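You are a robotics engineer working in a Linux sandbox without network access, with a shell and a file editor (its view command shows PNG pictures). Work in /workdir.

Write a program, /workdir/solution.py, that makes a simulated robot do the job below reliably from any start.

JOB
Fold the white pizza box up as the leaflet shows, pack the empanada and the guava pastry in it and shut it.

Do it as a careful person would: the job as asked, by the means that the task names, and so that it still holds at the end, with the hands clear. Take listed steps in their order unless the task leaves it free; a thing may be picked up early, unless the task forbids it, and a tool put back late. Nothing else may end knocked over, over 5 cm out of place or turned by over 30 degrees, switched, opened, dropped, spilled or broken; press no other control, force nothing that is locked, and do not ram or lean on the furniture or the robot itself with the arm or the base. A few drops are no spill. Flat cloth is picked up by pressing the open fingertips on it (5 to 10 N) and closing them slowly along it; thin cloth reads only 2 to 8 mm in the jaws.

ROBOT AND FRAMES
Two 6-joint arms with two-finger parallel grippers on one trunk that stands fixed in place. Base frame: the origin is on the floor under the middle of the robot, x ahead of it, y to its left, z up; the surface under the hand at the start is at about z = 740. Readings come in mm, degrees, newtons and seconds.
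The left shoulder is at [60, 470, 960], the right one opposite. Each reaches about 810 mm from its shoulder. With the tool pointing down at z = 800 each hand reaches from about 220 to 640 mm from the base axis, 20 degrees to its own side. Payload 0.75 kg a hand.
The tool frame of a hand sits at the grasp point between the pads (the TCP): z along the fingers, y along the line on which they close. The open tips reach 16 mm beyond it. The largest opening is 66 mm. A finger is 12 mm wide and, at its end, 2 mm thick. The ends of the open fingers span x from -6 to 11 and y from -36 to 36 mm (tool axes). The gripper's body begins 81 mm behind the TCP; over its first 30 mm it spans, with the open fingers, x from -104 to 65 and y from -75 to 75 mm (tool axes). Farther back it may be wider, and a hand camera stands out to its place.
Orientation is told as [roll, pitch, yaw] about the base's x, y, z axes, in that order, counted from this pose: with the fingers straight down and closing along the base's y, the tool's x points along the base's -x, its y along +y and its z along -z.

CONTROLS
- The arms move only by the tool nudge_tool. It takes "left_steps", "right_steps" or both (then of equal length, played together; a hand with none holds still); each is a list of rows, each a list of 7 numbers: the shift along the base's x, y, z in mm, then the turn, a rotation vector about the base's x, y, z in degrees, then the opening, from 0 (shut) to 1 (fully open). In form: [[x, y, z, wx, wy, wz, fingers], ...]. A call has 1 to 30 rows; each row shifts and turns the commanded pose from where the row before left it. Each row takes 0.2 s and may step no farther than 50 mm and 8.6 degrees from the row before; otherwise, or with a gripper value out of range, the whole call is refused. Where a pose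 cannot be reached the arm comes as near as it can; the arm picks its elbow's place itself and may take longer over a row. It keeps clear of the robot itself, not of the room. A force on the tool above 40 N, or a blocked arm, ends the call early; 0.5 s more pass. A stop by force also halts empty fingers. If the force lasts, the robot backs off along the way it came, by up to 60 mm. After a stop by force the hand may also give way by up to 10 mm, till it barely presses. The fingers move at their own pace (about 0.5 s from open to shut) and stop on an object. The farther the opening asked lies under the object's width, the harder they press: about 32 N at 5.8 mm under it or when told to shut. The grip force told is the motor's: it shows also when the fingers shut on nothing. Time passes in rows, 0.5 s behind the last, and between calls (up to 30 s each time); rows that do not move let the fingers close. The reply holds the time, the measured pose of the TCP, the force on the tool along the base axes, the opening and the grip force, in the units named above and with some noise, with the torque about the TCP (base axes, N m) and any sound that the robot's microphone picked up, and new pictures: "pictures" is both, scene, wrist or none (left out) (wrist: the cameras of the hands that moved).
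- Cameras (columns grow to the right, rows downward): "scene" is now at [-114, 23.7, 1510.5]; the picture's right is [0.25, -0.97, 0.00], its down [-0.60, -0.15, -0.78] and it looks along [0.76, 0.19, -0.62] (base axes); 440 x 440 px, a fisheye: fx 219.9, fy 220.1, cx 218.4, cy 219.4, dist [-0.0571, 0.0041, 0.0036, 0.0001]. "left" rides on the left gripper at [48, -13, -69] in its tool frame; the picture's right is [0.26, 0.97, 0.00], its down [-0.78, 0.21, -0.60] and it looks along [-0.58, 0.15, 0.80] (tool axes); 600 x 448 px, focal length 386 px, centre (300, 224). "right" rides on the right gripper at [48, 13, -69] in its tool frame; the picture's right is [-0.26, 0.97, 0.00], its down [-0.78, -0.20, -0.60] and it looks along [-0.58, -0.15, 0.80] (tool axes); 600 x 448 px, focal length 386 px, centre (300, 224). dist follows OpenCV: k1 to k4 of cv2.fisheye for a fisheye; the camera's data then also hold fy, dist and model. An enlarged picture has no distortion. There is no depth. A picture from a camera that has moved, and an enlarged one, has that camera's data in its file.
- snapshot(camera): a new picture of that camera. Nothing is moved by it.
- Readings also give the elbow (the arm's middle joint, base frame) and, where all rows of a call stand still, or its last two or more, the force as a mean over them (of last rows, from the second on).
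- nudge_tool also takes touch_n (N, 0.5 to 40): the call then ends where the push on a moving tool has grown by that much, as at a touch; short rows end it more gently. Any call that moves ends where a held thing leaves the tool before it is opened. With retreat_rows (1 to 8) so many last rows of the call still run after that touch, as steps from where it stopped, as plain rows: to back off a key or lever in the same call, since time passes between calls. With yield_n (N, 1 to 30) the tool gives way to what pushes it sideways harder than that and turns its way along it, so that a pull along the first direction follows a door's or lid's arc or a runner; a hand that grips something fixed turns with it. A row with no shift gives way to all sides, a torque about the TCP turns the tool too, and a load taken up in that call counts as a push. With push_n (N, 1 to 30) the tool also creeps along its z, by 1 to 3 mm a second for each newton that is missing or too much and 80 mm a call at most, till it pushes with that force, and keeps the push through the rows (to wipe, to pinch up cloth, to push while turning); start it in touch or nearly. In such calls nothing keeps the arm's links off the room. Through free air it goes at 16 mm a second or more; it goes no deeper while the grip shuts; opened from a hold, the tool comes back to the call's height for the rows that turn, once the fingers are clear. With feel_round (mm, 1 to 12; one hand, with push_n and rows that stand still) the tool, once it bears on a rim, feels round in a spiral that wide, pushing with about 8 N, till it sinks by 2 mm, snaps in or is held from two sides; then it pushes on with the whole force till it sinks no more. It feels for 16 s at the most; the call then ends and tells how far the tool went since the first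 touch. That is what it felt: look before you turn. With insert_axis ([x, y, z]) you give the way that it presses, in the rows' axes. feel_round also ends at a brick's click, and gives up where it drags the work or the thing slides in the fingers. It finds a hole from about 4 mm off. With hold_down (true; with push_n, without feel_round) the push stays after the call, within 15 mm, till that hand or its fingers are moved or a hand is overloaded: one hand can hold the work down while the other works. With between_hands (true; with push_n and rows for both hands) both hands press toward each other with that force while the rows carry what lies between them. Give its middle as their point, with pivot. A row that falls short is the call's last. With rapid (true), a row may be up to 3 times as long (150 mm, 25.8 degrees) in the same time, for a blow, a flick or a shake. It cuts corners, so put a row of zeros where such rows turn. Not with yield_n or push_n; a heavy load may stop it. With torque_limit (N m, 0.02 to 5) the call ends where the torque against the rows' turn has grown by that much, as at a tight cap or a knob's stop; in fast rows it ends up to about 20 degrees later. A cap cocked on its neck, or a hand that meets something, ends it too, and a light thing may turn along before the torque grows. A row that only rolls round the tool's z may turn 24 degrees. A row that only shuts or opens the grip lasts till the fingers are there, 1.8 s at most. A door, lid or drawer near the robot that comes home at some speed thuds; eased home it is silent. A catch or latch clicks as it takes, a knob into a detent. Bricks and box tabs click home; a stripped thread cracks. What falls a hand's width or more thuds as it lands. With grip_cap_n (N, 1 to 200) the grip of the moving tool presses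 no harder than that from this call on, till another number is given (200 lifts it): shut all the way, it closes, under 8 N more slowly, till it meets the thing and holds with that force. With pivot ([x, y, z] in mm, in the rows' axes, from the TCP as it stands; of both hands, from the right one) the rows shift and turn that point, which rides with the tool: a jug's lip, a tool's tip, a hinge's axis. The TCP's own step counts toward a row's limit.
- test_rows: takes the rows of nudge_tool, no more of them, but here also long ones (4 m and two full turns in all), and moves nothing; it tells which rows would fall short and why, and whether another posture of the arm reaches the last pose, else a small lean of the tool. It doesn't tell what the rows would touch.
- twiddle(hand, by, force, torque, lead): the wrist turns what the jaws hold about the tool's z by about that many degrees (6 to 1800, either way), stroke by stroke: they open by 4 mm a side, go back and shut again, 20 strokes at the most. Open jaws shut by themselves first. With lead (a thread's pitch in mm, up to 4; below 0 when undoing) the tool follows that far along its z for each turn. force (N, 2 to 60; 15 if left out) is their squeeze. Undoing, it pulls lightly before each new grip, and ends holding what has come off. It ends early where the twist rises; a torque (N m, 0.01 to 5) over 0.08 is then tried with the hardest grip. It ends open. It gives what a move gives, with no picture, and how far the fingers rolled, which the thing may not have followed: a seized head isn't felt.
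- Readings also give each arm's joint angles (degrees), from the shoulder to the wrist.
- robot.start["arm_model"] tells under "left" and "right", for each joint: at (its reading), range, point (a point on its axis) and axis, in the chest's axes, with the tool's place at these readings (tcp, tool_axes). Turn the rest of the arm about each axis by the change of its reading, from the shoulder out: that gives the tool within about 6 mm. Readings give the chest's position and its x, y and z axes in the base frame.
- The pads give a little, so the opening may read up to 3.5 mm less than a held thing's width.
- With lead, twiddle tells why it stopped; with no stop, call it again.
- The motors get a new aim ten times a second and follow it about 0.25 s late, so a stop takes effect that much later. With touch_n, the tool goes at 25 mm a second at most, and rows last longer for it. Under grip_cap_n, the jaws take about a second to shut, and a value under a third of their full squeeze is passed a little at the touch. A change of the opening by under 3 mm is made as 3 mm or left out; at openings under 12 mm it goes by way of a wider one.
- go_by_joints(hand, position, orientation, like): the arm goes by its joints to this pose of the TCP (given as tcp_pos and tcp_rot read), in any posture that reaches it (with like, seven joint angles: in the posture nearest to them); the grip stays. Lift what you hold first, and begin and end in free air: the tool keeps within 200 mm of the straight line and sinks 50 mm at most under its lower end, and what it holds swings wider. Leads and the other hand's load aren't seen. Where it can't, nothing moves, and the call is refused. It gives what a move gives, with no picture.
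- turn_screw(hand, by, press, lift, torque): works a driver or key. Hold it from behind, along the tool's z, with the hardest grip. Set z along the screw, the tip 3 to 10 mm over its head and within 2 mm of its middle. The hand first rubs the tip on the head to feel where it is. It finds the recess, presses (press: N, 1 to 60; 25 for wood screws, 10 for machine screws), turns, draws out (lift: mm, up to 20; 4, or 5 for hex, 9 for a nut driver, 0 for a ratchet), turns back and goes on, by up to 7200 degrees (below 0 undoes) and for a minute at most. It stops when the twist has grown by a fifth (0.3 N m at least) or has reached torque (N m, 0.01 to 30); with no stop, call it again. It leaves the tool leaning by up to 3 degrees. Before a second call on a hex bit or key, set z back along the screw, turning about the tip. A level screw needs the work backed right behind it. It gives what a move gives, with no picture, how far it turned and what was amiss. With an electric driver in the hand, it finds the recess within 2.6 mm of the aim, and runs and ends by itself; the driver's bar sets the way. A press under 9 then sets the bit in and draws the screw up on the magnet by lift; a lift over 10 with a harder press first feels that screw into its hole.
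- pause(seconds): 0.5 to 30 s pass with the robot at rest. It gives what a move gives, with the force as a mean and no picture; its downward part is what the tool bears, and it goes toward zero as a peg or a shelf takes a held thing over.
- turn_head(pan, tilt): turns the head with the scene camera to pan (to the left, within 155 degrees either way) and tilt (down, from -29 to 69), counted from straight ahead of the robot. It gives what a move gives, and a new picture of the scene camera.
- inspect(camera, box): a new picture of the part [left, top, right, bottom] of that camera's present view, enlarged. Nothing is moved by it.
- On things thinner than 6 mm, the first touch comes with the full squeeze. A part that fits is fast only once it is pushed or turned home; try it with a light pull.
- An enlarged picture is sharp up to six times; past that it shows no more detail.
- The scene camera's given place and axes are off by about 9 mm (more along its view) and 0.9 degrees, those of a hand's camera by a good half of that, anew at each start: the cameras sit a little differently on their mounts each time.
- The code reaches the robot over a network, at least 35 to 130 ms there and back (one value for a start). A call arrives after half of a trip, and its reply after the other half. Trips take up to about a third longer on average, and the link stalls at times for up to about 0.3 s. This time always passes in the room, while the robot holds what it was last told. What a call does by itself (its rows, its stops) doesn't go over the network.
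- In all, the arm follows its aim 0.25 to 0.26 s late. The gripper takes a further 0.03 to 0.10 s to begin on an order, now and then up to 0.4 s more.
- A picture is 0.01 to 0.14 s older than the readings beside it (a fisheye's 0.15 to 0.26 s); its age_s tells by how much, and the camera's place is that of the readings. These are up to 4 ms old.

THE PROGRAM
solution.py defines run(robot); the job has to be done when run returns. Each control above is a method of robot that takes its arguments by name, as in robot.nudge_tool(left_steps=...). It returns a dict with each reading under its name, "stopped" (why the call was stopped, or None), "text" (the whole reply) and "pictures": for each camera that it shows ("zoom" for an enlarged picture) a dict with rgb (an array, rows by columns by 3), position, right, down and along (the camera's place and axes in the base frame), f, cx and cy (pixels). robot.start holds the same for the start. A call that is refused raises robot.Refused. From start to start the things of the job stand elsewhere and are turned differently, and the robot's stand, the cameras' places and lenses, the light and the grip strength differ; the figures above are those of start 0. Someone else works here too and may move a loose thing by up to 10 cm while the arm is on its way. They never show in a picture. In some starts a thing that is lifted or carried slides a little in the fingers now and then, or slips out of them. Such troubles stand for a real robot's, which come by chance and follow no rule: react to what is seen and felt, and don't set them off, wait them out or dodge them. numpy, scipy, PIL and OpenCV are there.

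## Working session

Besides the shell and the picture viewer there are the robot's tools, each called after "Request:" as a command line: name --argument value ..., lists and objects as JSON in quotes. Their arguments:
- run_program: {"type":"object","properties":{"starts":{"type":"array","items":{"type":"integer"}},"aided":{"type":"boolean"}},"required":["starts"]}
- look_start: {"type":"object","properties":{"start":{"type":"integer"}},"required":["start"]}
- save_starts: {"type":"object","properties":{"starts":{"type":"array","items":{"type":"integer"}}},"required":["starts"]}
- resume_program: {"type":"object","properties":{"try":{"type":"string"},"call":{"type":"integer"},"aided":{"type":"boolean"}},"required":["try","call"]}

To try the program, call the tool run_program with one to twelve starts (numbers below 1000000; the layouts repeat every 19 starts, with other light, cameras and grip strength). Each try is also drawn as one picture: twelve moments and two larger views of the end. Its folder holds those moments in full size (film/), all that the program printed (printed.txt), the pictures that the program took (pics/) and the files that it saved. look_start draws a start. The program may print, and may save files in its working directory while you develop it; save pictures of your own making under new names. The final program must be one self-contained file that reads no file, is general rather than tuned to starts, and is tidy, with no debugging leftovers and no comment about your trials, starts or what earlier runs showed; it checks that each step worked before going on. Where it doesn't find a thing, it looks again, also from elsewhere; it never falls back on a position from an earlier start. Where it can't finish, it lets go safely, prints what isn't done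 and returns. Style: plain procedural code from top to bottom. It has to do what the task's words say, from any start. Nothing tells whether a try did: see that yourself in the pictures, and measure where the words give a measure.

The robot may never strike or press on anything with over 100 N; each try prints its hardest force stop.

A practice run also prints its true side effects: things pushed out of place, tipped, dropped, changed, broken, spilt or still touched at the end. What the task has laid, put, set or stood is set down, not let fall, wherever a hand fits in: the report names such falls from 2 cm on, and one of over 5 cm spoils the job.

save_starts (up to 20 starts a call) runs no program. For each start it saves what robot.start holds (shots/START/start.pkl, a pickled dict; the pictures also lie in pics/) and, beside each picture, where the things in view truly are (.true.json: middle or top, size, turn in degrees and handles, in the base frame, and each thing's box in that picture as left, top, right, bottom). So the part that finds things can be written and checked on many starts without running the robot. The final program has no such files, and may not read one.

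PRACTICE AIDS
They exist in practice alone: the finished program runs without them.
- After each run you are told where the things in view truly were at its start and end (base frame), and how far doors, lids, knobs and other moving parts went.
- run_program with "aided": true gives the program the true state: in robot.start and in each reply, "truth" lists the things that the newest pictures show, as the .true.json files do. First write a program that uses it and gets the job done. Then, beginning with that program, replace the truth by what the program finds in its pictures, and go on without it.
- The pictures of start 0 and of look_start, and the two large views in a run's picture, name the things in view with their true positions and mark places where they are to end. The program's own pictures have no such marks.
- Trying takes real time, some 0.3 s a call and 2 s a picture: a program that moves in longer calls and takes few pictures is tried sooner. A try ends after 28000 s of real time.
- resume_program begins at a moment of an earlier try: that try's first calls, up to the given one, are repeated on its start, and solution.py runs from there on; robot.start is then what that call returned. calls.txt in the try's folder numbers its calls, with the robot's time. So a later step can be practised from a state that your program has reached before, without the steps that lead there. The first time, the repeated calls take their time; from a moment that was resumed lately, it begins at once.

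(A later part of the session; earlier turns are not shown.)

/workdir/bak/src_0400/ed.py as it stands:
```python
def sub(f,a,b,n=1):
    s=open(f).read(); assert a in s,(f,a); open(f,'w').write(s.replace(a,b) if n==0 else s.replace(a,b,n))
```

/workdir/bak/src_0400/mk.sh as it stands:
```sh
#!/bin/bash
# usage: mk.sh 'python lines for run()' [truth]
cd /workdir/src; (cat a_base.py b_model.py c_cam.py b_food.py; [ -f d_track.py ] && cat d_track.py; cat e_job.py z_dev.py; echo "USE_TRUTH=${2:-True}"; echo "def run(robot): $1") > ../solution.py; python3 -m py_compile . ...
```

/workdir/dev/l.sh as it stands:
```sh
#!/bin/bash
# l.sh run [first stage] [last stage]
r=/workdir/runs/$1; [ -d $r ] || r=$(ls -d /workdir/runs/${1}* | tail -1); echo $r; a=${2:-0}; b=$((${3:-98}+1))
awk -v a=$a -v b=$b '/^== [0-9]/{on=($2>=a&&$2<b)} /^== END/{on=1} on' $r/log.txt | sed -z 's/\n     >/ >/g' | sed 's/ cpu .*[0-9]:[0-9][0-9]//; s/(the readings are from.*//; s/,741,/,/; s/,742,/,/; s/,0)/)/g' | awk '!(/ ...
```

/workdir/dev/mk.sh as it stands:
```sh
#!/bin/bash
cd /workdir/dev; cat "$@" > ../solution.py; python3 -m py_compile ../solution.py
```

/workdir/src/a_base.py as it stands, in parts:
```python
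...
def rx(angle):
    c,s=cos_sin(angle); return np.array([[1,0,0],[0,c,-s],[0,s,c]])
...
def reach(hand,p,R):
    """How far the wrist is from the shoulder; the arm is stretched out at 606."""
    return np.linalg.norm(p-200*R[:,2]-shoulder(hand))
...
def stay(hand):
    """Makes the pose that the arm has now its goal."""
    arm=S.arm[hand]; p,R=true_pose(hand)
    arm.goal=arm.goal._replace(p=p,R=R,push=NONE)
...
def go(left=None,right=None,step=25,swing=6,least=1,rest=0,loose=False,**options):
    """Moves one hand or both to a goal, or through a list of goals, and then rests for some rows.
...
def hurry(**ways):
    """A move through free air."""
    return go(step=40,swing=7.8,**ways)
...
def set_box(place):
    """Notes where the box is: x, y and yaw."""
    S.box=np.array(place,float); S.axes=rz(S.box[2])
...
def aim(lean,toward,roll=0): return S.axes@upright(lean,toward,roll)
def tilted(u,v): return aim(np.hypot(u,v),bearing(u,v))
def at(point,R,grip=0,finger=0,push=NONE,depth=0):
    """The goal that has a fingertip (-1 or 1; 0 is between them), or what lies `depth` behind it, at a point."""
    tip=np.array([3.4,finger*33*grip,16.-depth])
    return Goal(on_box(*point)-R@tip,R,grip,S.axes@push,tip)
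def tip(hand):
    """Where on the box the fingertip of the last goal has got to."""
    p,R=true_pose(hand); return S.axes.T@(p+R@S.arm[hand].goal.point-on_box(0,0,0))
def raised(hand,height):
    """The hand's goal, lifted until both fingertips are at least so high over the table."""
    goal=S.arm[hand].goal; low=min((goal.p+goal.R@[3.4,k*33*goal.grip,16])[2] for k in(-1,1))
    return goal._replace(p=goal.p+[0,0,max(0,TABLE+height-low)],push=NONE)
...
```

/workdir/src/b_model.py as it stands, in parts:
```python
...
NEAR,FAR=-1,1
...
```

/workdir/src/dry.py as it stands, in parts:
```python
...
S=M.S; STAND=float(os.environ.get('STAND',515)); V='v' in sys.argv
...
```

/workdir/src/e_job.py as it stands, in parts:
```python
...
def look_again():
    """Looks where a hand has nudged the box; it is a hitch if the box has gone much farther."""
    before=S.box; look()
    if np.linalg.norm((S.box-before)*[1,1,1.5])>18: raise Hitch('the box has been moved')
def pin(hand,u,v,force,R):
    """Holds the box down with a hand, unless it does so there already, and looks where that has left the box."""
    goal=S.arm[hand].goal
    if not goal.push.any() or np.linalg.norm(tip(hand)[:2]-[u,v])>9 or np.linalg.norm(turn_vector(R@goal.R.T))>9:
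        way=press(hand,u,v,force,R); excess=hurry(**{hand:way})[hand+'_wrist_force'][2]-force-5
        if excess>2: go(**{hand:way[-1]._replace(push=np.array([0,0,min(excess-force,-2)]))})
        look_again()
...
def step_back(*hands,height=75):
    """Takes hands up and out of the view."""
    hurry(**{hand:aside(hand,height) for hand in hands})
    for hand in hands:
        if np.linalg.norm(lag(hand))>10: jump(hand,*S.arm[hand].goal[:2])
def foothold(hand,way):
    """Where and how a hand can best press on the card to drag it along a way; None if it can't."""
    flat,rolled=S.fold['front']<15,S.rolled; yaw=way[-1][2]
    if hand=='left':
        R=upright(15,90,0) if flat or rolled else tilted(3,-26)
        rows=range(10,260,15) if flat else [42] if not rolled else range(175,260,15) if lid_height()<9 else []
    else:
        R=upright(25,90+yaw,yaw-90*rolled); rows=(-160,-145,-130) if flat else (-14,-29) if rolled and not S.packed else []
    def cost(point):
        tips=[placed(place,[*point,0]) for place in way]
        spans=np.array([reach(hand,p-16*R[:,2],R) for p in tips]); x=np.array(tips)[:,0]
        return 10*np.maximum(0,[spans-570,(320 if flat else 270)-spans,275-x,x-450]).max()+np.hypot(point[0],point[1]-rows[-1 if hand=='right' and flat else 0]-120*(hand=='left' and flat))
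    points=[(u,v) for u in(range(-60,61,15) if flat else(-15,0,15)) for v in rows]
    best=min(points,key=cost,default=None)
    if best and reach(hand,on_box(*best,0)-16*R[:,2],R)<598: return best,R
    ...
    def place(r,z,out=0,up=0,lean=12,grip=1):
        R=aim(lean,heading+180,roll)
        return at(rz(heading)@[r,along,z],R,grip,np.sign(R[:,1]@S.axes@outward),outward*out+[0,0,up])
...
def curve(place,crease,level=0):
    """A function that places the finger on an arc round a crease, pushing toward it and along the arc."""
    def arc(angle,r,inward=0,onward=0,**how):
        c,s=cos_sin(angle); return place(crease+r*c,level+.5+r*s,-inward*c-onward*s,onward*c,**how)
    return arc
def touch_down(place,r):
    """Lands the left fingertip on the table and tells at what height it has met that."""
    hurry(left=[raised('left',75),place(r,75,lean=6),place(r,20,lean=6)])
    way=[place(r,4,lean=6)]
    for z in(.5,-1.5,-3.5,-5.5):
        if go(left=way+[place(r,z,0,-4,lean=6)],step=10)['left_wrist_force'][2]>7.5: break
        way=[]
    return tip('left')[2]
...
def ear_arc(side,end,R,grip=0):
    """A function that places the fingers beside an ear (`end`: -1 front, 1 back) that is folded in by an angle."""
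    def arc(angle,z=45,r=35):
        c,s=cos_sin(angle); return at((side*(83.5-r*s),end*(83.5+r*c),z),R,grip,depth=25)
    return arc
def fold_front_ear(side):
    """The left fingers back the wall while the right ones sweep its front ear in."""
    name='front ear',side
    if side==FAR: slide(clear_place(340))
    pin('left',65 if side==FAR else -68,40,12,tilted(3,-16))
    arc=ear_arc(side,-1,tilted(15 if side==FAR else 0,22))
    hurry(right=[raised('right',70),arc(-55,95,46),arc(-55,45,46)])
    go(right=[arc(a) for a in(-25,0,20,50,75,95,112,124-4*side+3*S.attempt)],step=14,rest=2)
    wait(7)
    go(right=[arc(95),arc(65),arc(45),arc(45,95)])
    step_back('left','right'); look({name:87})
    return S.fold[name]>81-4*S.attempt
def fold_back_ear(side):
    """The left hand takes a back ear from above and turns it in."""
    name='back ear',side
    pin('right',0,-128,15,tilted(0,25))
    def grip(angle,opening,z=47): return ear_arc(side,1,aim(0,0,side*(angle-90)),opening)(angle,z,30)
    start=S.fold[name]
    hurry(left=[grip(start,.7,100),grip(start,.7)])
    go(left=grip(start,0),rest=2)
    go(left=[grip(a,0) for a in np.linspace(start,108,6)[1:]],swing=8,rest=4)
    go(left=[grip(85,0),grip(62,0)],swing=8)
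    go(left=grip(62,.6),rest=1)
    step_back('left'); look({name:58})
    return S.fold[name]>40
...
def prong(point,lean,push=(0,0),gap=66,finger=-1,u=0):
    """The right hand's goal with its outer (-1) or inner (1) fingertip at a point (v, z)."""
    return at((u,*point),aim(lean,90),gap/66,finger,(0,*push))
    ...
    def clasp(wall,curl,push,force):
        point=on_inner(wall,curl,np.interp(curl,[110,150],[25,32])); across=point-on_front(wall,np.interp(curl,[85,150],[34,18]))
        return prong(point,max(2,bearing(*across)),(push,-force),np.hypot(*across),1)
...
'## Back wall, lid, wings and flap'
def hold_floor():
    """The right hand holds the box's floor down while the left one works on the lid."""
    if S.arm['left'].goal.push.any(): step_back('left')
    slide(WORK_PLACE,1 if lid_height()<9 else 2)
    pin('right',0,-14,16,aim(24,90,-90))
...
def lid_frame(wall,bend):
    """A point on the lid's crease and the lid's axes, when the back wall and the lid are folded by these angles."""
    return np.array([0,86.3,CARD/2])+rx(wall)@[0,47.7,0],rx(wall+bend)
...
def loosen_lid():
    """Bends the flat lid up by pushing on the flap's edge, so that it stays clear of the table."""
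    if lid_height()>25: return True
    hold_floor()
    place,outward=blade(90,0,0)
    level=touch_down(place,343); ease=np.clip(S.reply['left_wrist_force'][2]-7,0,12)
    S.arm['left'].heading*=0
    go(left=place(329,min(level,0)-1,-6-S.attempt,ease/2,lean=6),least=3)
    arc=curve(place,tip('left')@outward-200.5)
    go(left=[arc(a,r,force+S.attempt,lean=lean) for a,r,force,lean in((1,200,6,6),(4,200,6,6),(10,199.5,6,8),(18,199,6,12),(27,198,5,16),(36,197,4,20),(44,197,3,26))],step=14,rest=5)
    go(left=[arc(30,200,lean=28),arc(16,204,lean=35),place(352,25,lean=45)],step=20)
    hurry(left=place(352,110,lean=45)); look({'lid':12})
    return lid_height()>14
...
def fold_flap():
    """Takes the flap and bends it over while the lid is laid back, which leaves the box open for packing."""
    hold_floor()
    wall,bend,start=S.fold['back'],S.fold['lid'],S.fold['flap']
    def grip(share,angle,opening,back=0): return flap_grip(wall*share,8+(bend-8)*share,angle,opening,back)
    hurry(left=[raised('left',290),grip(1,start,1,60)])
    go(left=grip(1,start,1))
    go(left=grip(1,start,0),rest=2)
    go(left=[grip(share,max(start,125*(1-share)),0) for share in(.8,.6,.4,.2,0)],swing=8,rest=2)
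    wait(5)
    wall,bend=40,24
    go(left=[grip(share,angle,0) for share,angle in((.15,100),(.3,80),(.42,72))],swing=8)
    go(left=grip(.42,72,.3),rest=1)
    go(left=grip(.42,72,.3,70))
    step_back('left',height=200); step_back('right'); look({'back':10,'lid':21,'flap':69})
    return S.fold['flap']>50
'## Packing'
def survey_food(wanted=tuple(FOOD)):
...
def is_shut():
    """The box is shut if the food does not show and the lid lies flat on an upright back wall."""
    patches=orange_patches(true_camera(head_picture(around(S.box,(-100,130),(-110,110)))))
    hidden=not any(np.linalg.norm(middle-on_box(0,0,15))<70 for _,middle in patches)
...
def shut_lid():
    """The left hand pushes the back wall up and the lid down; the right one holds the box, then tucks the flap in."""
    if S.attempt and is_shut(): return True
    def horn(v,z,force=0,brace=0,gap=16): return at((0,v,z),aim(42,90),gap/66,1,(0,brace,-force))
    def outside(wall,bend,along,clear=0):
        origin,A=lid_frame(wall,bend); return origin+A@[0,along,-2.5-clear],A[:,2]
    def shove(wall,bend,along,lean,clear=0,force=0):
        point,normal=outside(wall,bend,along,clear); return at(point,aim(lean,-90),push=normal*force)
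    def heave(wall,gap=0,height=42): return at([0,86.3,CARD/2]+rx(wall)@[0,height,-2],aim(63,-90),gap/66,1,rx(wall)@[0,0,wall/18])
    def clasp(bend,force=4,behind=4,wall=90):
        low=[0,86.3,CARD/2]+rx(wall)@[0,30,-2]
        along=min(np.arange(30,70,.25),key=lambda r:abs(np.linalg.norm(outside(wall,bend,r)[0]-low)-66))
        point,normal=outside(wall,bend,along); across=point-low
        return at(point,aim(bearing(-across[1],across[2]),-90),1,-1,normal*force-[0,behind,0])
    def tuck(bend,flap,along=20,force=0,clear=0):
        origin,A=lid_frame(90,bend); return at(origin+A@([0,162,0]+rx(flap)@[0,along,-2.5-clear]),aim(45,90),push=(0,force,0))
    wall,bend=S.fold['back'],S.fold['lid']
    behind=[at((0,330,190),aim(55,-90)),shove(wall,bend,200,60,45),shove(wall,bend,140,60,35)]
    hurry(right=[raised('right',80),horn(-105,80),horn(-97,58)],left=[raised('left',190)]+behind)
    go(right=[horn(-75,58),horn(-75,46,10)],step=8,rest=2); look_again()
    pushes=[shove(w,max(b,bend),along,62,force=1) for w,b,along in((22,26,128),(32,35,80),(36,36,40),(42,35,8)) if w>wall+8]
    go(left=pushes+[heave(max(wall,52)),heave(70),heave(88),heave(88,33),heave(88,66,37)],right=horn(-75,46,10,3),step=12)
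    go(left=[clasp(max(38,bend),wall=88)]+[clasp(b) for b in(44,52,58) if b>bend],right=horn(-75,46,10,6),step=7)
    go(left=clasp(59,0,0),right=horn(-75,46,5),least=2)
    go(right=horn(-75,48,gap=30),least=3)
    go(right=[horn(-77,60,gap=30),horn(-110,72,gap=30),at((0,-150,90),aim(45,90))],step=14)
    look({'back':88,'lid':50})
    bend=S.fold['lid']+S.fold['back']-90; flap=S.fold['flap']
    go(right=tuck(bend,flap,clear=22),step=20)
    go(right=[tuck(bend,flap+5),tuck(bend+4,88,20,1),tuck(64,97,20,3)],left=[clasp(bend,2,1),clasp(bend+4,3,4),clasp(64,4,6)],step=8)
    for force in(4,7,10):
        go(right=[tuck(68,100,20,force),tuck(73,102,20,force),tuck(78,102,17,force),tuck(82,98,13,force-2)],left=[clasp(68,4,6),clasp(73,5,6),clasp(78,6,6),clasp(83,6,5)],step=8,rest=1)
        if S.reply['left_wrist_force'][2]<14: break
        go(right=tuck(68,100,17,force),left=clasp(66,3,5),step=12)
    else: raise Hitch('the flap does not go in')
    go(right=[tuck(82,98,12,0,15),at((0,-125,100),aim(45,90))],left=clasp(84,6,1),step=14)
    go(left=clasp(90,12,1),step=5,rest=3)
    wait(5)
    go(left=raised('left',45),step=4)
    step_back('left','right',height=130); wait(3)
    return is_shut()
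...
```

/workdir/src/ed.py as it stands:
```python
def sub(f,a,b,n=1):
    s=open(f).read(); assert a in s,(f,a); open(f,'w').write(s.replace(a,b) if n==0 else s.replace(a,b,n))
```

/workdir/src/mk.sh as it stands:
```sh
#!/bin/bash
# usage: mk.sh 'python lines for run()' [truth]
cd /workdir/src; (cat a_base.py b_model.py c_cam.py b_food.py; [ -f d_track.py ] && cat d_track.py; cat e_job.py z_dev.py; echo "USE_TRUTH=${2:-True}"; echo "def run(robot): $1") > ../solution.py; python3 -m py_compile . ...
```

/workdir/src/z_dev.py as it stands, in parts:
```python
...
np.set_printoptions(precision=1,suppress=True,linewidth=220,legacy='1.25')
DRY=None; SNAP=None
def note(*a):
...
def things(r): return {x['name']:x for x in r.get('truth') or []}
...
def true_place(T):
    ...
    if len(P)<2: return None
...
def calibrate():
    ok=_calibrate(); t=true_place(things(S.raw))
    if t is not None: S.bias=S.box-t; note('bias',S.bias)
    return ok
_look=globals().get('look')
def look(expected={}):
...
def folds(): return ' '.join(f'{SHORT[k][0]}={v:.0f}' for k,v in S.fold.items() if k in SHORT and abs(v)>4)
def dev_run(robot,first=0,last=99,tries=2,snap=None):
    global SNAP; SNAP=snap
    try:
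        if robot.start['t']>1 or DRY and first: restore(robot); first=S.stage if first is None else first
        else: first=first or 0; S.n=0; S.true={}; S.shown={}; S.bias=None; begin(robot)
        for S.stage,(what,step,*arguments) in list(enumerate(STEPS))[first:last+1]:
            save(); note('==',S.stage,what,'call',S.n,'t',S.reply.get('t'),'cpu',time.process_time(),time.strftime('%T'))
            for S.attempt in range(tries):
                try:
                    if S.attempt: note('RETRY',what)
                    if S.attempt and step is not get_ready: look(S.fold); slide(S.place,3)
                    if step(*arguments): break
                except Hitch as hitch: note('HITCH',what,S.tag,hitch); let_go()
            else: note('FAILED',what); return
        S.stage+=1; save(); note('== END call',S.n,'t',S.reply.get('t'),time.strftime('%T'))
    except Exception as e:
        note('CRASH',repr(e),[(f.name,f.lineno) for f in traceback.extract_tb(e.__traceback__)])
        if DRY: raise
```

Request:
resume_program --try "094_start104" --call 312 --aided true

```text
start 104: the program ran to its end; ended at 677 s after 4 calls; force stops 0; side effects: takeout lid is still touched; takeout flap is still touched; picture: runs/099_start104/film.png
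truly, at the start (base frame, mm): white pizza box middle [366.0, 150.0, 741.0], turned -13.0 degrees; empanada middle [306.0, -184.0, 755.0], turned -84.0 degrees; white pizza box inside top [367.0, 152.0, 743.0], turned -13.0 degrees; guava pastry middle [406.0, -183.0, 755.0], turned -94.0 degrees; small baking sheet middle [356.0, -184.0, 744.0], turned -90.0 degrees; white pizza box inner wall middle [330.0, -11.0, 741.0], turned to 0.0 degrees (shut 90.0, open 0.0); white pizza box wall top middle [336.0, 16.0, 741.0], turned to -0.0 degrees (shut 90.0, open 0.0); white pizza box front wall middle [342.0, 42.0, 741.0], turned to -0.0 degrees (shut 90.0, open 0.0); white pizza box right front ear middle [444.0, 17.0, 741.0], turned to -0.0 degrees (shut 90.0, open 0.0); white pizza box left side middle [263.0, 174.0, 741.0], turned to 0.0 degrees (shut 90.0, open 0.0); white pizza box left front ear middle [239.0, 64.0, 741.0], turned to -0.0 degrees (shut 90.0, open 0.0); white pizza box right side middle [469.0, 127.0, 741.0], turned to 0.0 degrees (shut 90.0, open 0.0); white pizza box back wall middle [391.0, 258.0, 741.0], turned to -0.0 degrees (shut 90.0, open 0.0); white pizza box left back ear middle [288.0, 281.0, 741.0], turned to 0.0 degrees (shut 90.0, open 0.0); white pizza box right back ear middle [494.0, 235.0, 741.0], turned to 0.0 degrees (shut 90.0, open 0.0); white pizza box lid middle [414.0, 361.0, 741.0], turned to 0.0 degrees (shut 90.0, open 0.0)
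truly, at the end (base frame, mm): white pizza box middle [332.0, 64.0, 741.0], turned 0.0 degrees; empanada middle [299.0, 61.0, 754.0], turned -90.0 degrees; guava pastry middle [363.0, 65.0, 754.0], turned -91.0 degrees; white pizza box wall top middle [332.0, -19.0, 790.0], turned to 80.4 degrees (shut 90.0, open 0.0); white pizza box lid flap middle [332.0, -4.0, 825.0], turned to 92.3 degrees (shut 90.0, open 0.0); white pizza box inner wall middle [332.0, -15.0, 767.0], turned to 98.7 degrees (shut 90.0, open 0.0); white pizza box front wall middle [332.0, -23.0, 766.0], turned to 89.5 degrees (shut 90.0, open 0.0); white pizza box back wall middle [332.0, 153.0, 766.0], turned to 85.3 degrees (shut 90.0, open 0.0); white pizza box lid middle [332.0, 78.0, 817.0], turned to 75.1 degrees (shut 90.0, open 0.0); white pizza box left front ear middle [279.0, -19.0, 766.0], turned to 89.7 degrees (shut 90.0, open 0.0); white pizza box left back ear middle [277.0, 148.0, 766.0], turned to 89.2 degrees (shut 90.0, open 0.0); white pizza box right lid wing middle [409.0, 69.0, 800.0], turned to 89.7 degrees (shut 90.0, open 0.0); white pizza box left lid wing middle [254.0, 69.0, 800.0], turned to 87.8 degrees (shut 90.0, open 0.0); white pizza box right side middle [414.0, 64.0, 766.0], turned to 88.7 degrees (shut 90.0, open 0.0); white pizza box left side middle [250.0, 64.0, 766.0], turned to 88.7 degrees (shut 90.0, open 0.0); small baking sheet middle [357.0, -184.0, 744.0], turned -90.0 degrees
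truly, parts that move: white pizza box inner wall turns from 90 (shut) to 0 (open) degrees: 0 at the start, 0 to 98.7 on the way, 98.7 at the end; white pizza box wall top turns from 90 (shut) to 0 (open) degrees: -0 at the start, -0 to 80.4 on the way, 80.4 at the end; white pizza box front wall turns from 90 (shut) to 0 (open) degrees: -0 at the start, -0 to 89.5 on the way, 89.5 at the end; white pizza box right front ear turns from 90 (shut) to 0 (open) degrees: -0 at the start, -0 to -0 on the way, -0 at the end; white pizza box left side turns from 90 (shut) to 0 (open) degrees: 0 at the start, 0 to 88.7 on the way, 88.7 at the end; white pizza box left front ear turns from 90 (shut) to 0 (open) degrees: -0 at the start, -0 to 89.7 on the way, 89.7 at the end; white pizza box right side turns from 90 (shut) to 0 (open) degrees: 0 at the start, 0 to 88.7 on the way, 88.7 at the end; white pizza box back wall turns from 90 (shut) to 0 (open) degrees: -0 at the start, -0 to 85.4 on the way, 85.3 at the end
box [332.0, 64.0, 741.0] 0.0 0
left [array([ 6., 37., 72.]), array([ 5., 96., 43.])] [-6.5, 7.7, 12.4] 66.0
right [array([  1., -70.,  55.]), array([  1., -70.,  55.])] [0.8, 0.2, 0.5] 0.0
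```

```bash
cd /workdir; for f in runs/08[3-9]*/log.txt runs/09[0-5]*/log.txt; do grep -q "shut_lid:29" $f && { echo -n "${f:5:12} "; grep -h -A2 "shut_lid:29 l\|shut_lid:31 l" $f | grep -v "^--" | sed -e 's/box=.*//' -e 's/^[0-9]* shut_lid://' -e 's/ w[0-9]*\/[0-9]*//' -e 's/RBE=[0-9]* //' -e 's/^ *> //'| tr '\n' '|' | cut -c1-260; echo; }; done | grep .
```

```text
083_start1/l 31 l -2,26,49 e -2,1,-3 F -7,10,16|LID=92 FLAP=89|pas=(367,66,754,-89,0)|
083_start10/ 31 l -4,28,47 e -4,3,-5 F -8,12,17|LBE=91 BW=91|33 l -2,27,63 e -2,1,-2 F -1,0,-6|
083_start4/l 31 l -5,27,45 e -5,2,-6 F -8,8,15|LBE=91 BW=91 LID=92 FLAP=89|33 l -3,27,65 e -3,1,-1 F -0,1,-7|
084_start0/l 31 l -1,27,48 e -1,1,-4 F -7,9,12|BW=90 LID=92 FLAP=88|33 l -1,26,65 e -1,1,-1 F -1,1,-7|
084_start15/ 31 l -2,27,47 e -2,2,-4 F -4,9,15|LBE=94 BW=91 LID=92 FLAP=89|33 l -2,26,63 e -2,0,-2 F -2,1,-7|
084_start18/ 31 l -3,26,49 e -3,0,-3 F -7,9,17|LBE=93 BW=91 emp=(284,73,754,-93,0)|33 l -0,24,64 e -0,-2,-1 F 3,-3,-7|
084_start5/l 31 l 1,22,64 e 0,0,0 F -1,1,0|FLAP=75 |HITCH shut the lid shut_lid:31 stopped in row 5 (left hand): the force on the tool passed its limit at 40 N (the readings are from after the stop); the commanded pose is now the measured one|31 l -3,27,47 e -3,1,-5 F -7,8
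084_start9/l 31 l -1,27,48 e -1,2,-3 F -7,11,16|LID=92 FLAP=89||
091_start0/l 29 l -2,37,76 e -2,-2,1 F -0,4,-5|29 r -1,-68,103 e -1,0,1 F 1,-1,4|BW=85 LID=66 FLAP=95 |31 l -2,26,57 e -2,-2,-2 F -3,4,5|31 r 1,-78,58 e 1,-1,-1 F 1,1,3|BW=87 LID=87 FLAP=91 |
092_start25/ 29 l -1,37,76 e -1,-2,1 F 1,3,-6|29 r 1,-67,104 e 1,1,2 F 1,1,4|BW=85 LID=65 FLAP=101 |31 l -2,27,59 e -2,-2,1 F -5,7,6|31 r 1,-77,58 e 1,-1,-1 F 1,-0,3|LID=83 FLAP=105|
092_start27/ 29 l -1,36,76 e -1,-2,1 F 1,4,-6|29 r 0,-66,104 e 0,2,2 F 1,1,4|LID=62 FLAP=101 |31 l -1,27,59 e -1,-2,-0 F -5,8,5|31 r 1,-77,58 e 1,0,-0 F 2,-0,3|LID=80 FLAP=103|
092_start30/ 29 l -3,38,73 e -3,-1,-2 F -0,5,-5|29 r -2,-68,100 e -2,0,-2 F 2,-1,4|BW=86 LID=68 FLAP=87 |31 l -3,28,53 e -3,-0,-6 F -5,7,5|31 r -2,-76,56 e -2,1,-2 F 0,0,3|LID=88 FLAP=90|
092_start31/ 29 l -2,38,73 e -2,-1,-2 F -0,6,-5|29 r -1,-67,102 e -1,1,0 F 3,0,5|LID=67 FLAP=98 |31 l -4,29,54 e -4,0,-5 F -5,7,5|31 r -0,-77,57 e -0,-0,-2 F 2,-0,4|LID=89 FLAP=90 |
092_start32/ 29 l -1,36,76 e -1,-2,1 F -1,5,-5|29 r 1,-67,104 e 1,1,2 F 2,-0,5|BW=84 LID=67 FLAP=100 |31 l -1,26,59 e -1,-3,0 F -3,7,7|31 r 0,-77,57 e 0,-1,-1 F 1,-1,2|BW=86 LID=84 FLAP=107|
092_start36/ 29 l -3,37,74 e -3,-2,-1 F 1,4,-4|29 r -2,-68,101 e -2,0,-1 F 2,-2,4|BW=84 LID=69 FLAP=88|31 l -4,27,55 e -4,-2,-4 F -5,4,5|31 r -2,-77,58 e -2,-0,-1 F 2,2,4|BW=87 LID=89|
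095_start102 29 l -1,37,76 e -1,-2,1 F 0,4,-6|29 r -0,-66,105 e -0,2,3 F 1,1,5|BW=83 LID=65 FLAP=103 |31 l 0,24,60 e 0,-4,1 F -4,6,6|31 r -0,-77,58 e -0,-1,-1 F 1,-1,2|BW=86 LID=83 FLAP=110|
095_start104 29 l -4,39,73 e -4,0,-2 F -1,3,-6|29 r -1,-67,101 e -1,1,-1 F 1,1,5|BW=84 LID=66 FLAP=97 |31 l -3,29,53 e -3,0,-6 F -5,7,5|31 r -2,-76,56 e -2,0,-2 F 1,2,2|BW=87 LID=87 FLAP=90 |
```

```bash
cd /workdir; for s in 095_start104 095_start102; do dev/l.sh $s 12 12; done; cat dev/lo.py; for r in 091 092 093; do python3 dev/lo.py $r; done; grep -h "look shut_lid:26\|look shut_lid:2" runs/09*/log.txt
```

```text
/workdir/runs/095_start104
== 12 loosen the lid call 199 t 429.70
200 touch_down:2 l -2,345,18 e -2,2,-2 F 3,0,4 w66/0
201 touch_down:5 l -1,344,-1 e -1,1,-2 F -3,2,11 w66/0
202 loosen_lid:7 l 0,338,-1 e 0,9,1 F -9,21,26 w66/0
203 loosen_lid:9 l -1,279,138 e -1,-0,1 F 0,-0,-6 w66/0
204 loosen_lid:10 l -2,353,23 e -2,1,-2 F -6,-3,3 w66/0
205 loosen_lid:11 l -3,353,106 e -3,1,-4 F -1,-1,-7 w66/0
   seen [332.5  84.1   1.4] FW=90 WT=90 LS=90 LBE=87 LFE=90 RS=90 RBE=94 RFE=90
   look loosen_lid:11 err [ 1.  -0.1  0.4]
RETRY loosen the lid
   seen [332.4  84.1   1.3] FW=90 WT=90 LS=90 LBE=87 LFE=90 LW=5 RS=90 RBE=94 RFE=90
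   look dev_run:10 err [ 0.8 -0.   0.4]
208 touch_down:2 l -2,344,19 e -2,1,-1 F 3,-0,5 w66/0
209 touch_down:5 l -2,344,-2 e -2,1,-2 F -4,1,11 w66/0
210 loosen_lid:7 l -0,337,-2 e -0,8,1 F -10,20,25 w66/0
211 loosen_lid:9 l 0,279,139 e 0,1,2 F -1,2,-4 w66/0 > LID=42 FLAP=3
212 loosen_lid:10 l -2,354,23 e -2,2,-2 F -6,-3,3 w66/0 > LID=12 FLAP=1
213 loosen_lid:11 l -3,354,108 e -3,2,-2 F -1,-0,-7 w66/0
   seen [332.5  84.    1.4] FW=90 WT=90 LID=11 LS=90 LBE=87 LFE=90 LW=5 RS=90 RBE=94 RFE=90
   look loosen_lid:11 err [0.9 0.1 0.3]
== END call 307 t 675.20 05:02:12
/workdir/runs/095_start102
== 12 loosen the lid call 226 t 483.90
227 touch_down:2 l -3,344,19 e -3,1,-1 F 2,-1,5 w66/0
228 touch_down:5 l -3,345,-1 e -3,2,-1 F -11,2,19 w66/0
229 loosen_lid:7 l -1,335,-1 e -1,6,1 F -9,17,15 w66/0
230 loosen_lid:9 l -0,279,140 e -0,3,2 F -3,3,-1 w66/0 > LID=44 FLAP=4
231 loosen_lid:10 l -2,352,24 e -2,0,-1 F -6,-2,3 w66/0 > LID=15 FLAP=1
232 loosen_lid:11 l -3,354,108 e -3,2,-2 F -1,0,-7 w66/0
   seen [334.1  81.5   2.1] FW=90 WT=90 LID=13 LS=90 LBE=89 LFE=90 RS=90 RBE=92 RFE=90
   look loosen_lid:11 err [ 1.6 -0.6  0.5]
== END call 341 t 741.70 05:04:57
import glob,re,sys
for d in sorted(sum([glob.glob(f'/workdir/runs/{r}_start*') for r in sys.argv[1:]],[])):
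    L=open(d+'/log.txt').read().replace('\n     >',' >').split('\n'); on=False; out=[]
    for l in L:
        if l.startswith('== '): on='loosen' in l
        if not on: continue
        m=re.match(r'\d+ (\S+) l (\S+) e (\S+) F (\S+) \S+(.*)',l)
        if m and m[1].startswith(('touch_down','loosen')):
            p=m[2].split(','); f=m[4].split(','); a=re.search(r'LID=(-?\d+)',m[5])
            out.append(f"{p[1]},{p[2]}|{f[1]},{f[2]}"+(f'>{a[1]}' if a else ''))
        if 'seen' in l and out: print(d[14:17],d[23:].ljust(3),*[o.ljust(17) for o in out[:4]],re.findall(r'LID=(\d+)',l)); out=[]
092 25  343,19|-1,4       343,2|1,18        336,2|19,2        277,141|5,-1>43   ['14']
092 27  344,18|-1,4       344,-0|0,20       336,-1|21,8       277,137|-1,-6>24  ['4']
092 30  344,18|1,4        344,-1|4,19       335,-1|19,10      281,139|7,2>42    ['13']
092 31  344,17|1,5        344,-1|3,22       336,-0|17,9       280,139|4,-2>43   ['12']
092 32  345,19|1,3        344,-0|2,20       336,-0|17,9       281,139|5,-1>43   ['13']
092 36  344,19|-0,4       345,-1|0,14       334,-1|15,13      279,138|4,-2>43   ['13']
   look shut_lid:26 err [1.1 1.2 0.7]
   look shut_lid:26 err [1.3 0.3 0.3]
   look shut_lid:26 err [0.  0.3 0.5]
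   look shut_lid:26 err [ 0.1 -0.2  0.6]
   look shut_lid:26 err [-0.5 -0.8  0.1]
   look shut_lid:26 err [-0.5  1.2 -0.1]
   look shut_lid:26 err [-0.4  3.3 -0. ]
   look shut_lid:26 err [1.1 4.6 0.2] BW=93(87) LID=50(56)
   look shut_lid:26 err [0.7 0.3 0.5]
```

```bash
cd /workdir/src; rm -rf ../bak/src_0600; cp -r ../src ../bak/src_0600; for f in ../runs/09[1-5]*/log.txt; do awk '/shut_lid:2[2-5]/{on=1} /look shut_lid:26/{on=0} on&&/BW=/{match($0,/BW=[0-9]+/); bw=substr($0,RSTART,RLENGTH)} /shut_lid:1[5-9]|shut_lid:2[01]/{pre=1} pre&&/BW=/&&!done{match($0,/BW=[0-9]+/); b2=substr($0,RSTART,RLENGTH)} /look shut_lid:26/{done=1; print b2}' $f; done | tr '\n' ' '
cat > /tmp/x.py <<'E'
from ed import sub
sub('e_job.py','''        rows=range(10,260,15) if flat else''','''        rows=(115,*range(10,71,15),*range(160,260,15)) if flat else''')
sub('e_job.py','''rows=(-160,-145,-130) if flat''','''rows=(-112,-160) if flat''')
sub('e_job.py','''np.hypot(point[0],point[1]-rows[-1 if hand=='right' and flat else 0]-120*(hand=='left' and flat))''','''np.hypot(point[0],point[1]-rows[0])''')
sub('e_job.py','''    """Where and how a hand can best press on the card to drag it along a way; None if it can't."""''','''    """Where and how a hand can best press on the card to drag it along a way; None if it can't.

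    It keeps off the creases, in which a fingertip could wedge.
    """''')
sub('e_job.py',"pin('right',0,-128,15","pin('right',0,-120,15")
sub('e_job.py','''    arc=ear_arc(side,-1,tilted(15 if side==FAR else 0,22))
''','''    def leaning(lean): return ear_arc(side,-1,tilted(15 if side==FAR else 0,lean))
    arc=leaning(22+np.clip(reach('right',*leaning(22)(125)[:2])-574,0,30)/3)
''')
sub('e_job.py','''    go(right=[arc(95),arc(65),arc(45),arc(45,95)])''','''    go(right=[arc(100),arc(80,50),arc(60,70),arc(45,95)])''')
sub('e_job.py','''    level=touch_down(place,343); ease=np.clip(S.reply['left_wrist_force'][2]-7,0,12)
    S.arm['left'].heading*=0
    go(left=place(329,min(level,0)-1,-6-S.attempt,ease/2,lean=6),least=3)
    arc=curve(place,tip('left')@outward-200.5)
    go(left=[arc(a,r,force+S.attempt,lean=lean) for''','''    touch_down(place,342); arm=S.arm['left']; grip=.6-.04*S.attempt
    stay('left'); arm.heading*=0
    go(left=arm.goal._replace(grip=grip,point=place(0,0,grip=grip).point),rest=2)
    arc=curve(place,tip('left')@outward-200.5)
    go(left=[arc(a,r,force+S.attempt,lean=lean,grip=grip) for''')
sub('e_job.py','''    go(left=[arc(30,200,lean=28),arc(16,204,lean=35),place(352,25,lean=45)],step=20)''','''    go(left=[arc(30,200,lean=28,grip=grip),arc(16,204,lean=35,grip=grip),place(352,25,lean=45,grip=grip)],step=20)''')
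sub('e_job.py','''    """Bends the flat lid up by pushing on the flap's edge, so that it stays clear of the table."""''','''    """Bends the flat lid up so that it stays clear of the table: a closing finger pushes on the flap's edge and lifts it."""''')
# holding by the front wall
sub('e_job.py','''def hold_floor():
    """The right hand holds the box's floor down while the left one works on the lid."""
''','''def straddle(v,z,force=0,brace=0,gap=16):
    """The right hand's goal over the front wall, with its inner fingertip at (v, z)."""
    return prong((v,z),42,(brace,-force),gap,1)
def hold_front(**left):
    """The right hand holds the box down by its front wall; the left one may move meanwhile."""
    hurry(right=[raised('right',80),straddle(-105,80),straddle(-97,58)],**left)
    go(right=[straddle(-75,58),straddle(-75,46,10)],step=8,rest=2); look_again()
def leave_front():
    """Takes the right hand off the front wall."""
    go(right=straddle(-75,48,gap=30),least=3)
    go(right=[straddle(-77,60,gap=30),straddle(-110,72,gap=30),prong((-150,90),45,gap=26)],step=14)
def hold_floor():
    """The right hand holds the box's floor down while the left one works on the lid."""
''')
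sub('e_job.py','''    hold_floor()
    wall,bend,start=S.fold['back'],S.fold['lid'],S.fold['flap']
''','''    hold_front() if S.packed else hold_floor()
    wall,bend=S.fold['back'],S.fold['lid']; start=min(S.fold['flap'],118-wall-bend)
''')
sub('e_job.py','''    step_back('left',height=200); step_back('right'); look({'back':10,'lid':21,'flap':69})''','''    step_back('left',height=200)
    if S.packed: leave_front()
    step_back('right'); look({'back':10,'lid':21,'flap':69})''')
sub('e_job.py','''    if S.attempt and is_shut(): return True
    def horn(v,z,force=0,brace=0,gap=16): return at((0,v,z),aim(42,90),gap/66,1,(0,brace,-force))
''','''    if S.attempt and is_shut(): return True
    if S.attempt and (S.fold['flap']<63 or S.fold['lid']>42) and not fold_flap(): return False
''')
sub('e_job.py','''    def tuck(bend,flap,along=20,force=0,clear=0):
        origin,A=lid_frame(90,bend); return at(origin+A@([0,162,0]+rx(flap)@[0,along,-2.5-clear]),aim(45,90),push=(0,force,0))''','''    def tuck(bend,flap,along=18,force=0,clear=0):
        origin,A=lid_frame(90,bend); point=origin+A@([0,162,0]+rx(flap)@[0,along,-2.5-clear])
        return prong(point[1:],45,(force,0),26)''')
sub('e_job.py','''    hurry(right=[raised('right',80),horn(-105,80),horn(-97,58)],left=[raised('left',190)]+behind)
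    go(right=[horn(-75,58),horn(-75,46,10)],step=8,rest=2); look_again()
''','''    hold_front(left=[raised('left',190)]+behind)
''')
sub('e_job.py','''    go(right=horn(-75,48,gap=30),least=3)
    go(right=[horn(-77,60,gap=30),horn(-110,72,gap=30),at((0,-150,90),aim(45,90))],step=14)
    look({'back':88,'lid':50})''','''    leave_front()
    S.fold['back']=87; look({'lid':53})''')
sub('e_job.py',"tuck(bend+4,88,20,1),tuck(64,97,20,3)]","tuck(bend+4,88,18,1),tuck(64,97,18,3)]")
sub('e_job.py',"[tuck(68,100,20,force),tuck(73,102,20,force),tuck(78,102,17,force),tuck(82,98,13,force-2)]","[tuck(68,102,18,force),tuck(73,104,18,force),tuck(78,104,16,force),tuck(82,100,13,force-2)]")
sub('e_job.py',"go(right=[tuck(82,98,12,0,15),at((0,-125,100),aim(45,90))],left=clasp(84,6,1),step=14)","go(right=[tuck(82,98,12,0,15),prong((-125,100),45,gap=26)],left=clasp(84,6,1),step=14,loose=True)")
s=open('e_job.py').read().replace('right=horn(','right=straddle('); open('e_job.py','w').write(s)
E
PYTHONPATH=.:$PYTHONPATH python3 /tmp/x.py; grep -n "horn" e_job.py; ./mk.sh "dev_run(robot,None,12,1)" False; STAND=520 python3 dry.py 0 19 2>&1 | tail -30
```

```text
BW=87 BW=87 BW=88 BW=83 BW=87 BW=88 BW=87 BW=93 BW=86 157.0 pin:4           n16  gap 99  | l r329-410 pl154 st62 lo74 RS3! q[ 34 33 107 23 31 15]
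245.2 crease_ridge:8  n1   gap 99  | r r442-442 pl94 st117 lo50 IW3! q[ 50 40 98 81 27 -20]
246.6 crease_ridge:11 n10  gap 59  | r r452-588 pl94 st120 lo59 IW1! q[61 65 40 -4 84 62]
254.6 crease_ridge:13 n6   gap 70  | r r512-568 pl94 st126 lo85 IW1! q[58 49 65 5 59 56]
259.6 crease_ridge:16 n8   gap 69  | r r458-485 pl94 st119 lo53 IW1! q[54 42 85 63 28 3]
262.6 crease_ridge:17 n7   gap 86  | r r418-471 pl95 st125 lo67 IW2! q[ 47 29 104 71 31 -12]
286.8 creep:4         n2   gap 92  | r r419-431 pl86 st132 lo62 IW5! q[ 50 36 101 70 26 -10]
287.8 creep:4         n1   gap 88  | r r443-443 pl87 st137 lo78 IW2! q[52 36 97 55 27 6]
288.6 creep:4         n1   gap 84  | r r453-453 pl87 st138 lo82 IW1! q[53 37 94 43 28 18]
289.4 creep:4         n1   gap 78  | r r465-465 pl86 st138 lo86 IW1! q[54 38 91 32 31 29]
290.2 creep:4         n2   gap 62  | r r474-483 pl86 st139 lo90 IW3! q[55 41 86 20 37 41]
291.2 creep:4         n1   gap 50  | r r498-498 pl86 st139 lo98 IW5! q[57 43 81 13 43 48]
292.0 creep:4         n2   gap 38  | r r506-515 pl86 st139 lo98 IW2! q[58 46 75 7 51 54]
293.0 creep:4         n2   gap 26  | r r526-538 pl86 st140 lo98 IW1! q[59 50 66 1 62 59]
294.0 seat:1          n4   gap 11! | r r541-564 pl85 st136 lo87 IW1! q[61 57 54 -3 74 62]
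297.4 roll_front:19   n1   gap 25  | r r542-542 pl85 st139 lo94 IW4! q[60 51 65 0 64 60]
384.6 fold_wing:10    n21  gap 84  | l r265-426 pl80 st207 lo209 FLAP1! q[ 38 13 105 17 81 10]
396.8 fold_wing:12    n1   gap 99  | l r418-418 pl113 st211 lo219 FLAP1! q[ 39 13 104 15 82  8]
397.8 fold_wing:13    n11  gap 91  | l r425-450 pl116 st219 lo227 FLAP2! q[ 59  8 95 -6 90 -27]
408.8 fold_wing:10    n21  gap 80  | l r361-548 pl133 st39 lo204 FLAP1! q[ 47  4 118 -27 42 -92]
421.0 fold_wing:12    n1   gap 99  | l r370-370 pl136 st207 lo214 FLAP2! q[ 48  5 116 -27 45 -89]
422.0 fold_wing:13    n11  gap 86  | l r382-529 pl145 st207 lo222 FLAP1! q[ 46 26 70 -12 95 -48]
433.2 fold_flap:8     n10  gap 99  | l r359-383 pl85 st128 lo54 FLAP0! q[ 43 32 115 -33 69 64]
441.2 fold_flap:11    n6   gap 99  | l r332-363 pl85 st136 lo76 FLAP2! q[ 32  6 123 -13 59 40]
444.0 fold_flap:13    n3   gap 99  | l r351-375 pl142 st193 lo206 FLAP2! q[ 35  0 115 -12 73 39]
505.0 shut_lid:21     n29  gap 99  | l r275-306 pl85 st111 lo11 LID0! q[ 24 30 131 104 57 -69] | r r425-425 pl86 st131 lo63 999 q[ 50 36 102 76 26 -16]
511.4 shut_lid:22     n6   gap 99  | l r307-322 pl85 st123 lo36 LID0! q[ 31 25 127 90 38 -49] | r r425-425 pl86 st131 lo63 999 q[ 50 36 102 76 26 -16]
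525.8 shut_lid:35     n2   gap 99  | l r376-384 pl88 st145 lo107 LID1! q[ 44 25 113 24 32 25]
532.4 shut_lid:37     n4   gap 99  | l r384-385 pl89 st148 lo114 LID3! q[ 44 23 112 23 34 26]
start 9 time 540
```

```bash
cd /workdir/src; cat > /tmp/x.py <<'E'
from ed import sub
sub('e_job.py',"clasp(64,4,6)],step=8)","clasp(64,4,6)],step=8,loose=True)")
sub('e_job.py',"clasp(83,6,5)],step=8,rest=1)","clasp(83,6,5)],step=8,rest=1,loose=True)")
sub('e_job.py',"left=clasp(66,3,5),step=12)","left=clasp(66,3,5),step=12,loose=True)")
sub('e_job.py',"S.reply['left_wrist_force'][2]<14","S.reply['left_wrist_force'][2]<12")
E
PYTHONPATH=.:$PYTHONPATH python3 /tmp/x.py; ./mk.sh "dev_run(robot,None,12,1)" False; grep "^==" ../runs/095_start104/log.txt | cut -c1-60 | tail -10
```

```text
== 11 crease the near back ear call 193 t 412.80 cpu 22.07 0
== 12 loosen the lid call 199 t 429.70 cpu 22.77 04:51:39
== 13 raise the back wall call 214 t 457.30 cpu 24.93 04:52:
== 14 fold the near wing call 225 t 481.90 cpu 25.72 04:53:5
== 15 fold the far wing call 236 t 510.00 cpu 42.21 04:55:59
== 16 fold the flap call 245 t 551.20 cpu 42.91 04:57:12
== 17 pack the empanada call 256 t 575.80 cpu 43.69 04:58:17
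== 18 pack the guava pastry call 271 t 602.60 cpu 45.39 04:5
== 19 shut the lid call 286 t 629.50 cpu 47.04 05:00:17
== END call 307 t 675.20 05:02:12
```

Request:
resume_program --try "095_start104" --call 199 --aided true

```text
start 104: the program ran to its end; ended at 442 s after 7 calls; force stops 0; side effects: takeout is still touched; picture: runs/100_start104/film.png
truly, at the start (base frame, mm): white pizza box middle [366.0, 150.0, 741.0], turned -13.0 degrees; empanada middle [306.0, -184.0, 755.0], turned -84.0 degrees; white pizza box inside top [367.0, 152.0, 743.0], turned -13.0 degrees; guava pastry middle [406.0, -183.0, 755.0], turned -94.0 degrees; small baking sheet middle [356.0, -184.0, 744.0], turned -90.0 degrees; white pizza box inner wall middle [330.0, -11.0, 741.0], turned to 0.0 degrees (shut 90.0, open 0.0); white pizza box wall top middle [336.0, 16.0, 741.0], turned to -0.0 degrees (shut 90.0, open 0.0); white pizza box front wall middle [342.0, 42.0, 741.0], turned to -0.0 degrees (shut 90.0, open 0.0); white pizza box right front ear middle [444.0, 17.0, 741.0], turned to -0.0 degrees (shut 90.0, open 0.0); white pizza box left side middle [263.0, 174.0, 741.0], turned to 0.0 degrees (shut 90.0, open 0.0); white pizza box left front ear middle [239.0, 64.0, 741.0], turned to -0.0 degrees (shut 90.0, open 0.0); white pizza box right side middle [469.0, 127.0, 741.0], turned to 0.0 degrees (shut 90.0, open 0.0); white pizza box back wall middle [391.0, 258.0, 741.0], turned to -0.0 degrees (shut 90.0, open 0.0); white pizza box left back ear middle [288.0, 281.0, 741.0], turned to 0.0 degrees (shut 90.0, open 0.0); white pizza box right back ear middle [494.0, 235.0, 741.0], turned to 0.0 degrees (shut 90.0, open 0.0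); white pizza box lid middle [414.0, 361.0, 741.0], turned to 0.0 degrees (shut 90.0, open 0.0)
truly, at the end (base frame, mm): white pizza box middle [334.0, 81.0, 741.0], turned 1.0 degrees; empanada middle [306.0, -184.0, 755.0], turned -84.0 degrees; white pizza box inside top [334.0, 83.0, 743.0], turned 1.0 degrees; guava pastry middle [406.0, -183.0, 755.0], turned -94.0 degrees; white pizza box inner wall middle [335.0, 2.0, 767.0], turned to 99.0 degrees (shut 90.0, open 0.0); white pizza box front wall middle [335.0, -5.0, 766.0], turned to 89.5 degrees (shut 90.0, open 0.0); white pizza box wall top middle [335.0, -2.0, 790.0], turned to 80.0 degrees (shut 90.0, open 0.0); white pizza box right front ear middle [388.0, -1.0, 766.0], turned to 89.6 degrees (shut 90.0, open 0.0); white pizza box left side middle [252.0, 80.0, 766.0], turned to 89.9 degrees (shut 90.0, open 0.0); white pizza box right side middle [416.0, 82.0, 766.0], turned to 88.8 degrees (shut 90.0, open 0.0); white pizza box lid flap middle [330.0, 395.0, 774.0], turned to 0.9 degrees (shut 90.0, open 0.0); white pizza box right back ear middle [388.0, 163.0, 766.0], turned to 94.3 degrees (shut 90.0, open 0.0); white pizza box left back ear middle [278.0, 166.0, 765.0], turned to 85.8 degrees (shut 90.0, open 0.0); white pizza box back wall middle [333.0, 192.0, 741.0], turned to 0.0 degrees (shut 90.0, open 0.0); white pizza box lid middle [331.0, 296.0, 756.0], turned to 10.2 degrees (shut 90.0, open 0.0); white pizza box left lid wing middle [236.0, 298.0, 757.0], turned to 0.5 degrees (shut 90.0, open 0.0)
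truly, parts that move: white pizza box inner wall turns from 90 (shut) to 0 (open) degrees: 0 at the start, 0 to 111.2 on the way, 99 at the end; white pizza box wall top turns from 90 (shut) to 0 (open) degrees: -0 at the start, -0.4 to 98.7 on the way, 80 at the end; white pizza box front wall turns from 90 (shut) to 0 (open) degrees: -0 at the start, -3.1 to 90.5 on the way, 89.5 at the end; white pizza box right front ear turns from 90 (shut) to 0 (open) degrees: -0 at the start, -18.6 to 143.9 on the way, 89.6 at the end; white pizza box left side turns from 90 (shut) to 0 (open) degrees: 0 at the start, 0 to 147.1 on the way, 89.9 at the end; white pizza box left front ear turns from 90 (shut) to 0 (open) degrees: -0 at the start, -29.5 to 142.9 on the way, 89.6 at the end; white pizza box right side turns from 90 (shut) to 0 (open) degrees: 0 at the start, 0 to 142.8 on the way, 88.8 at the end; white pizza box back wall turns from 90 (shut) to 0 (open) degrees: -0 at the start, -0.6 to 0.7 on the way, 0 at the end
```

```bash
cd /workdir; dev/l.sh 100_start104
```

```text
/workdir/runs/100_start104
== 12 loosen the lid call 199 t 429.80
200 touch_down:2 l -2,344,18 e -2,2,-2 F 3,0,4 w66/0
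201 touch_down:5 l -2,343,-1 e -2,1,-2 F -3,3,12 w66/0
202 loosen_lid:7 l -2,334,-1 e 0,4,-1 F 4,5,1 w41/3
203 loosen_lid:9 l -1,278,139 e -1,3,2 F -2,2,-4 w40/1 > LID=43 FLAP=4
204 loosen_lid:10 l -2,353,23 e -2,1,-2 F -6,-3,3 w40/0 > LID=10 FLAP=1
205 loosen_lid:11 l -4,353,107 e -4,1,-3 F -1,-0,-7 w66/0
   seen [332.8  83.5   1.2] FW=90 WT=90 LID=9 LS=90 LBE=87 LFE=90 RS=90 RBE=94 RFE=90
   look loosen_lid:11 err [ 0.7 -0.   0.4]
== END call 206 t 442.20 06:07:05
```

```bash
cd /workdir/src; cat > /tmp/x.py <<'E'
from ed import sub
sub('z_dev.py',"DRY=None; SNAP=None","DRY=None; SNAP=None; ERR=None")
sub('z_dev.py',"""    t=true_place(things(S.raw))
    if expected or t is None""","""    t=true_place(things(S.raw))
    if ERR and list(expected)==['lid'] and S.stage==19 and not S.attempt: set_box(S.box+ERR)
    if expected or t is None""")
sub('z_dev.py',"""tries=2,snap=None):
    global SNAP; SNAP=snap""","""tries=2,snap=None,err=None):
    global SNAP,ERR; SNAP=snap; ERR=err""")
E
PYTHONPATH=.:$PYTHONPATH python3 /tmp/x.py; ./mk.sh "dev_run(robot,19,19,3,err=[0,9,0])" False
```

```text
(no output)
```

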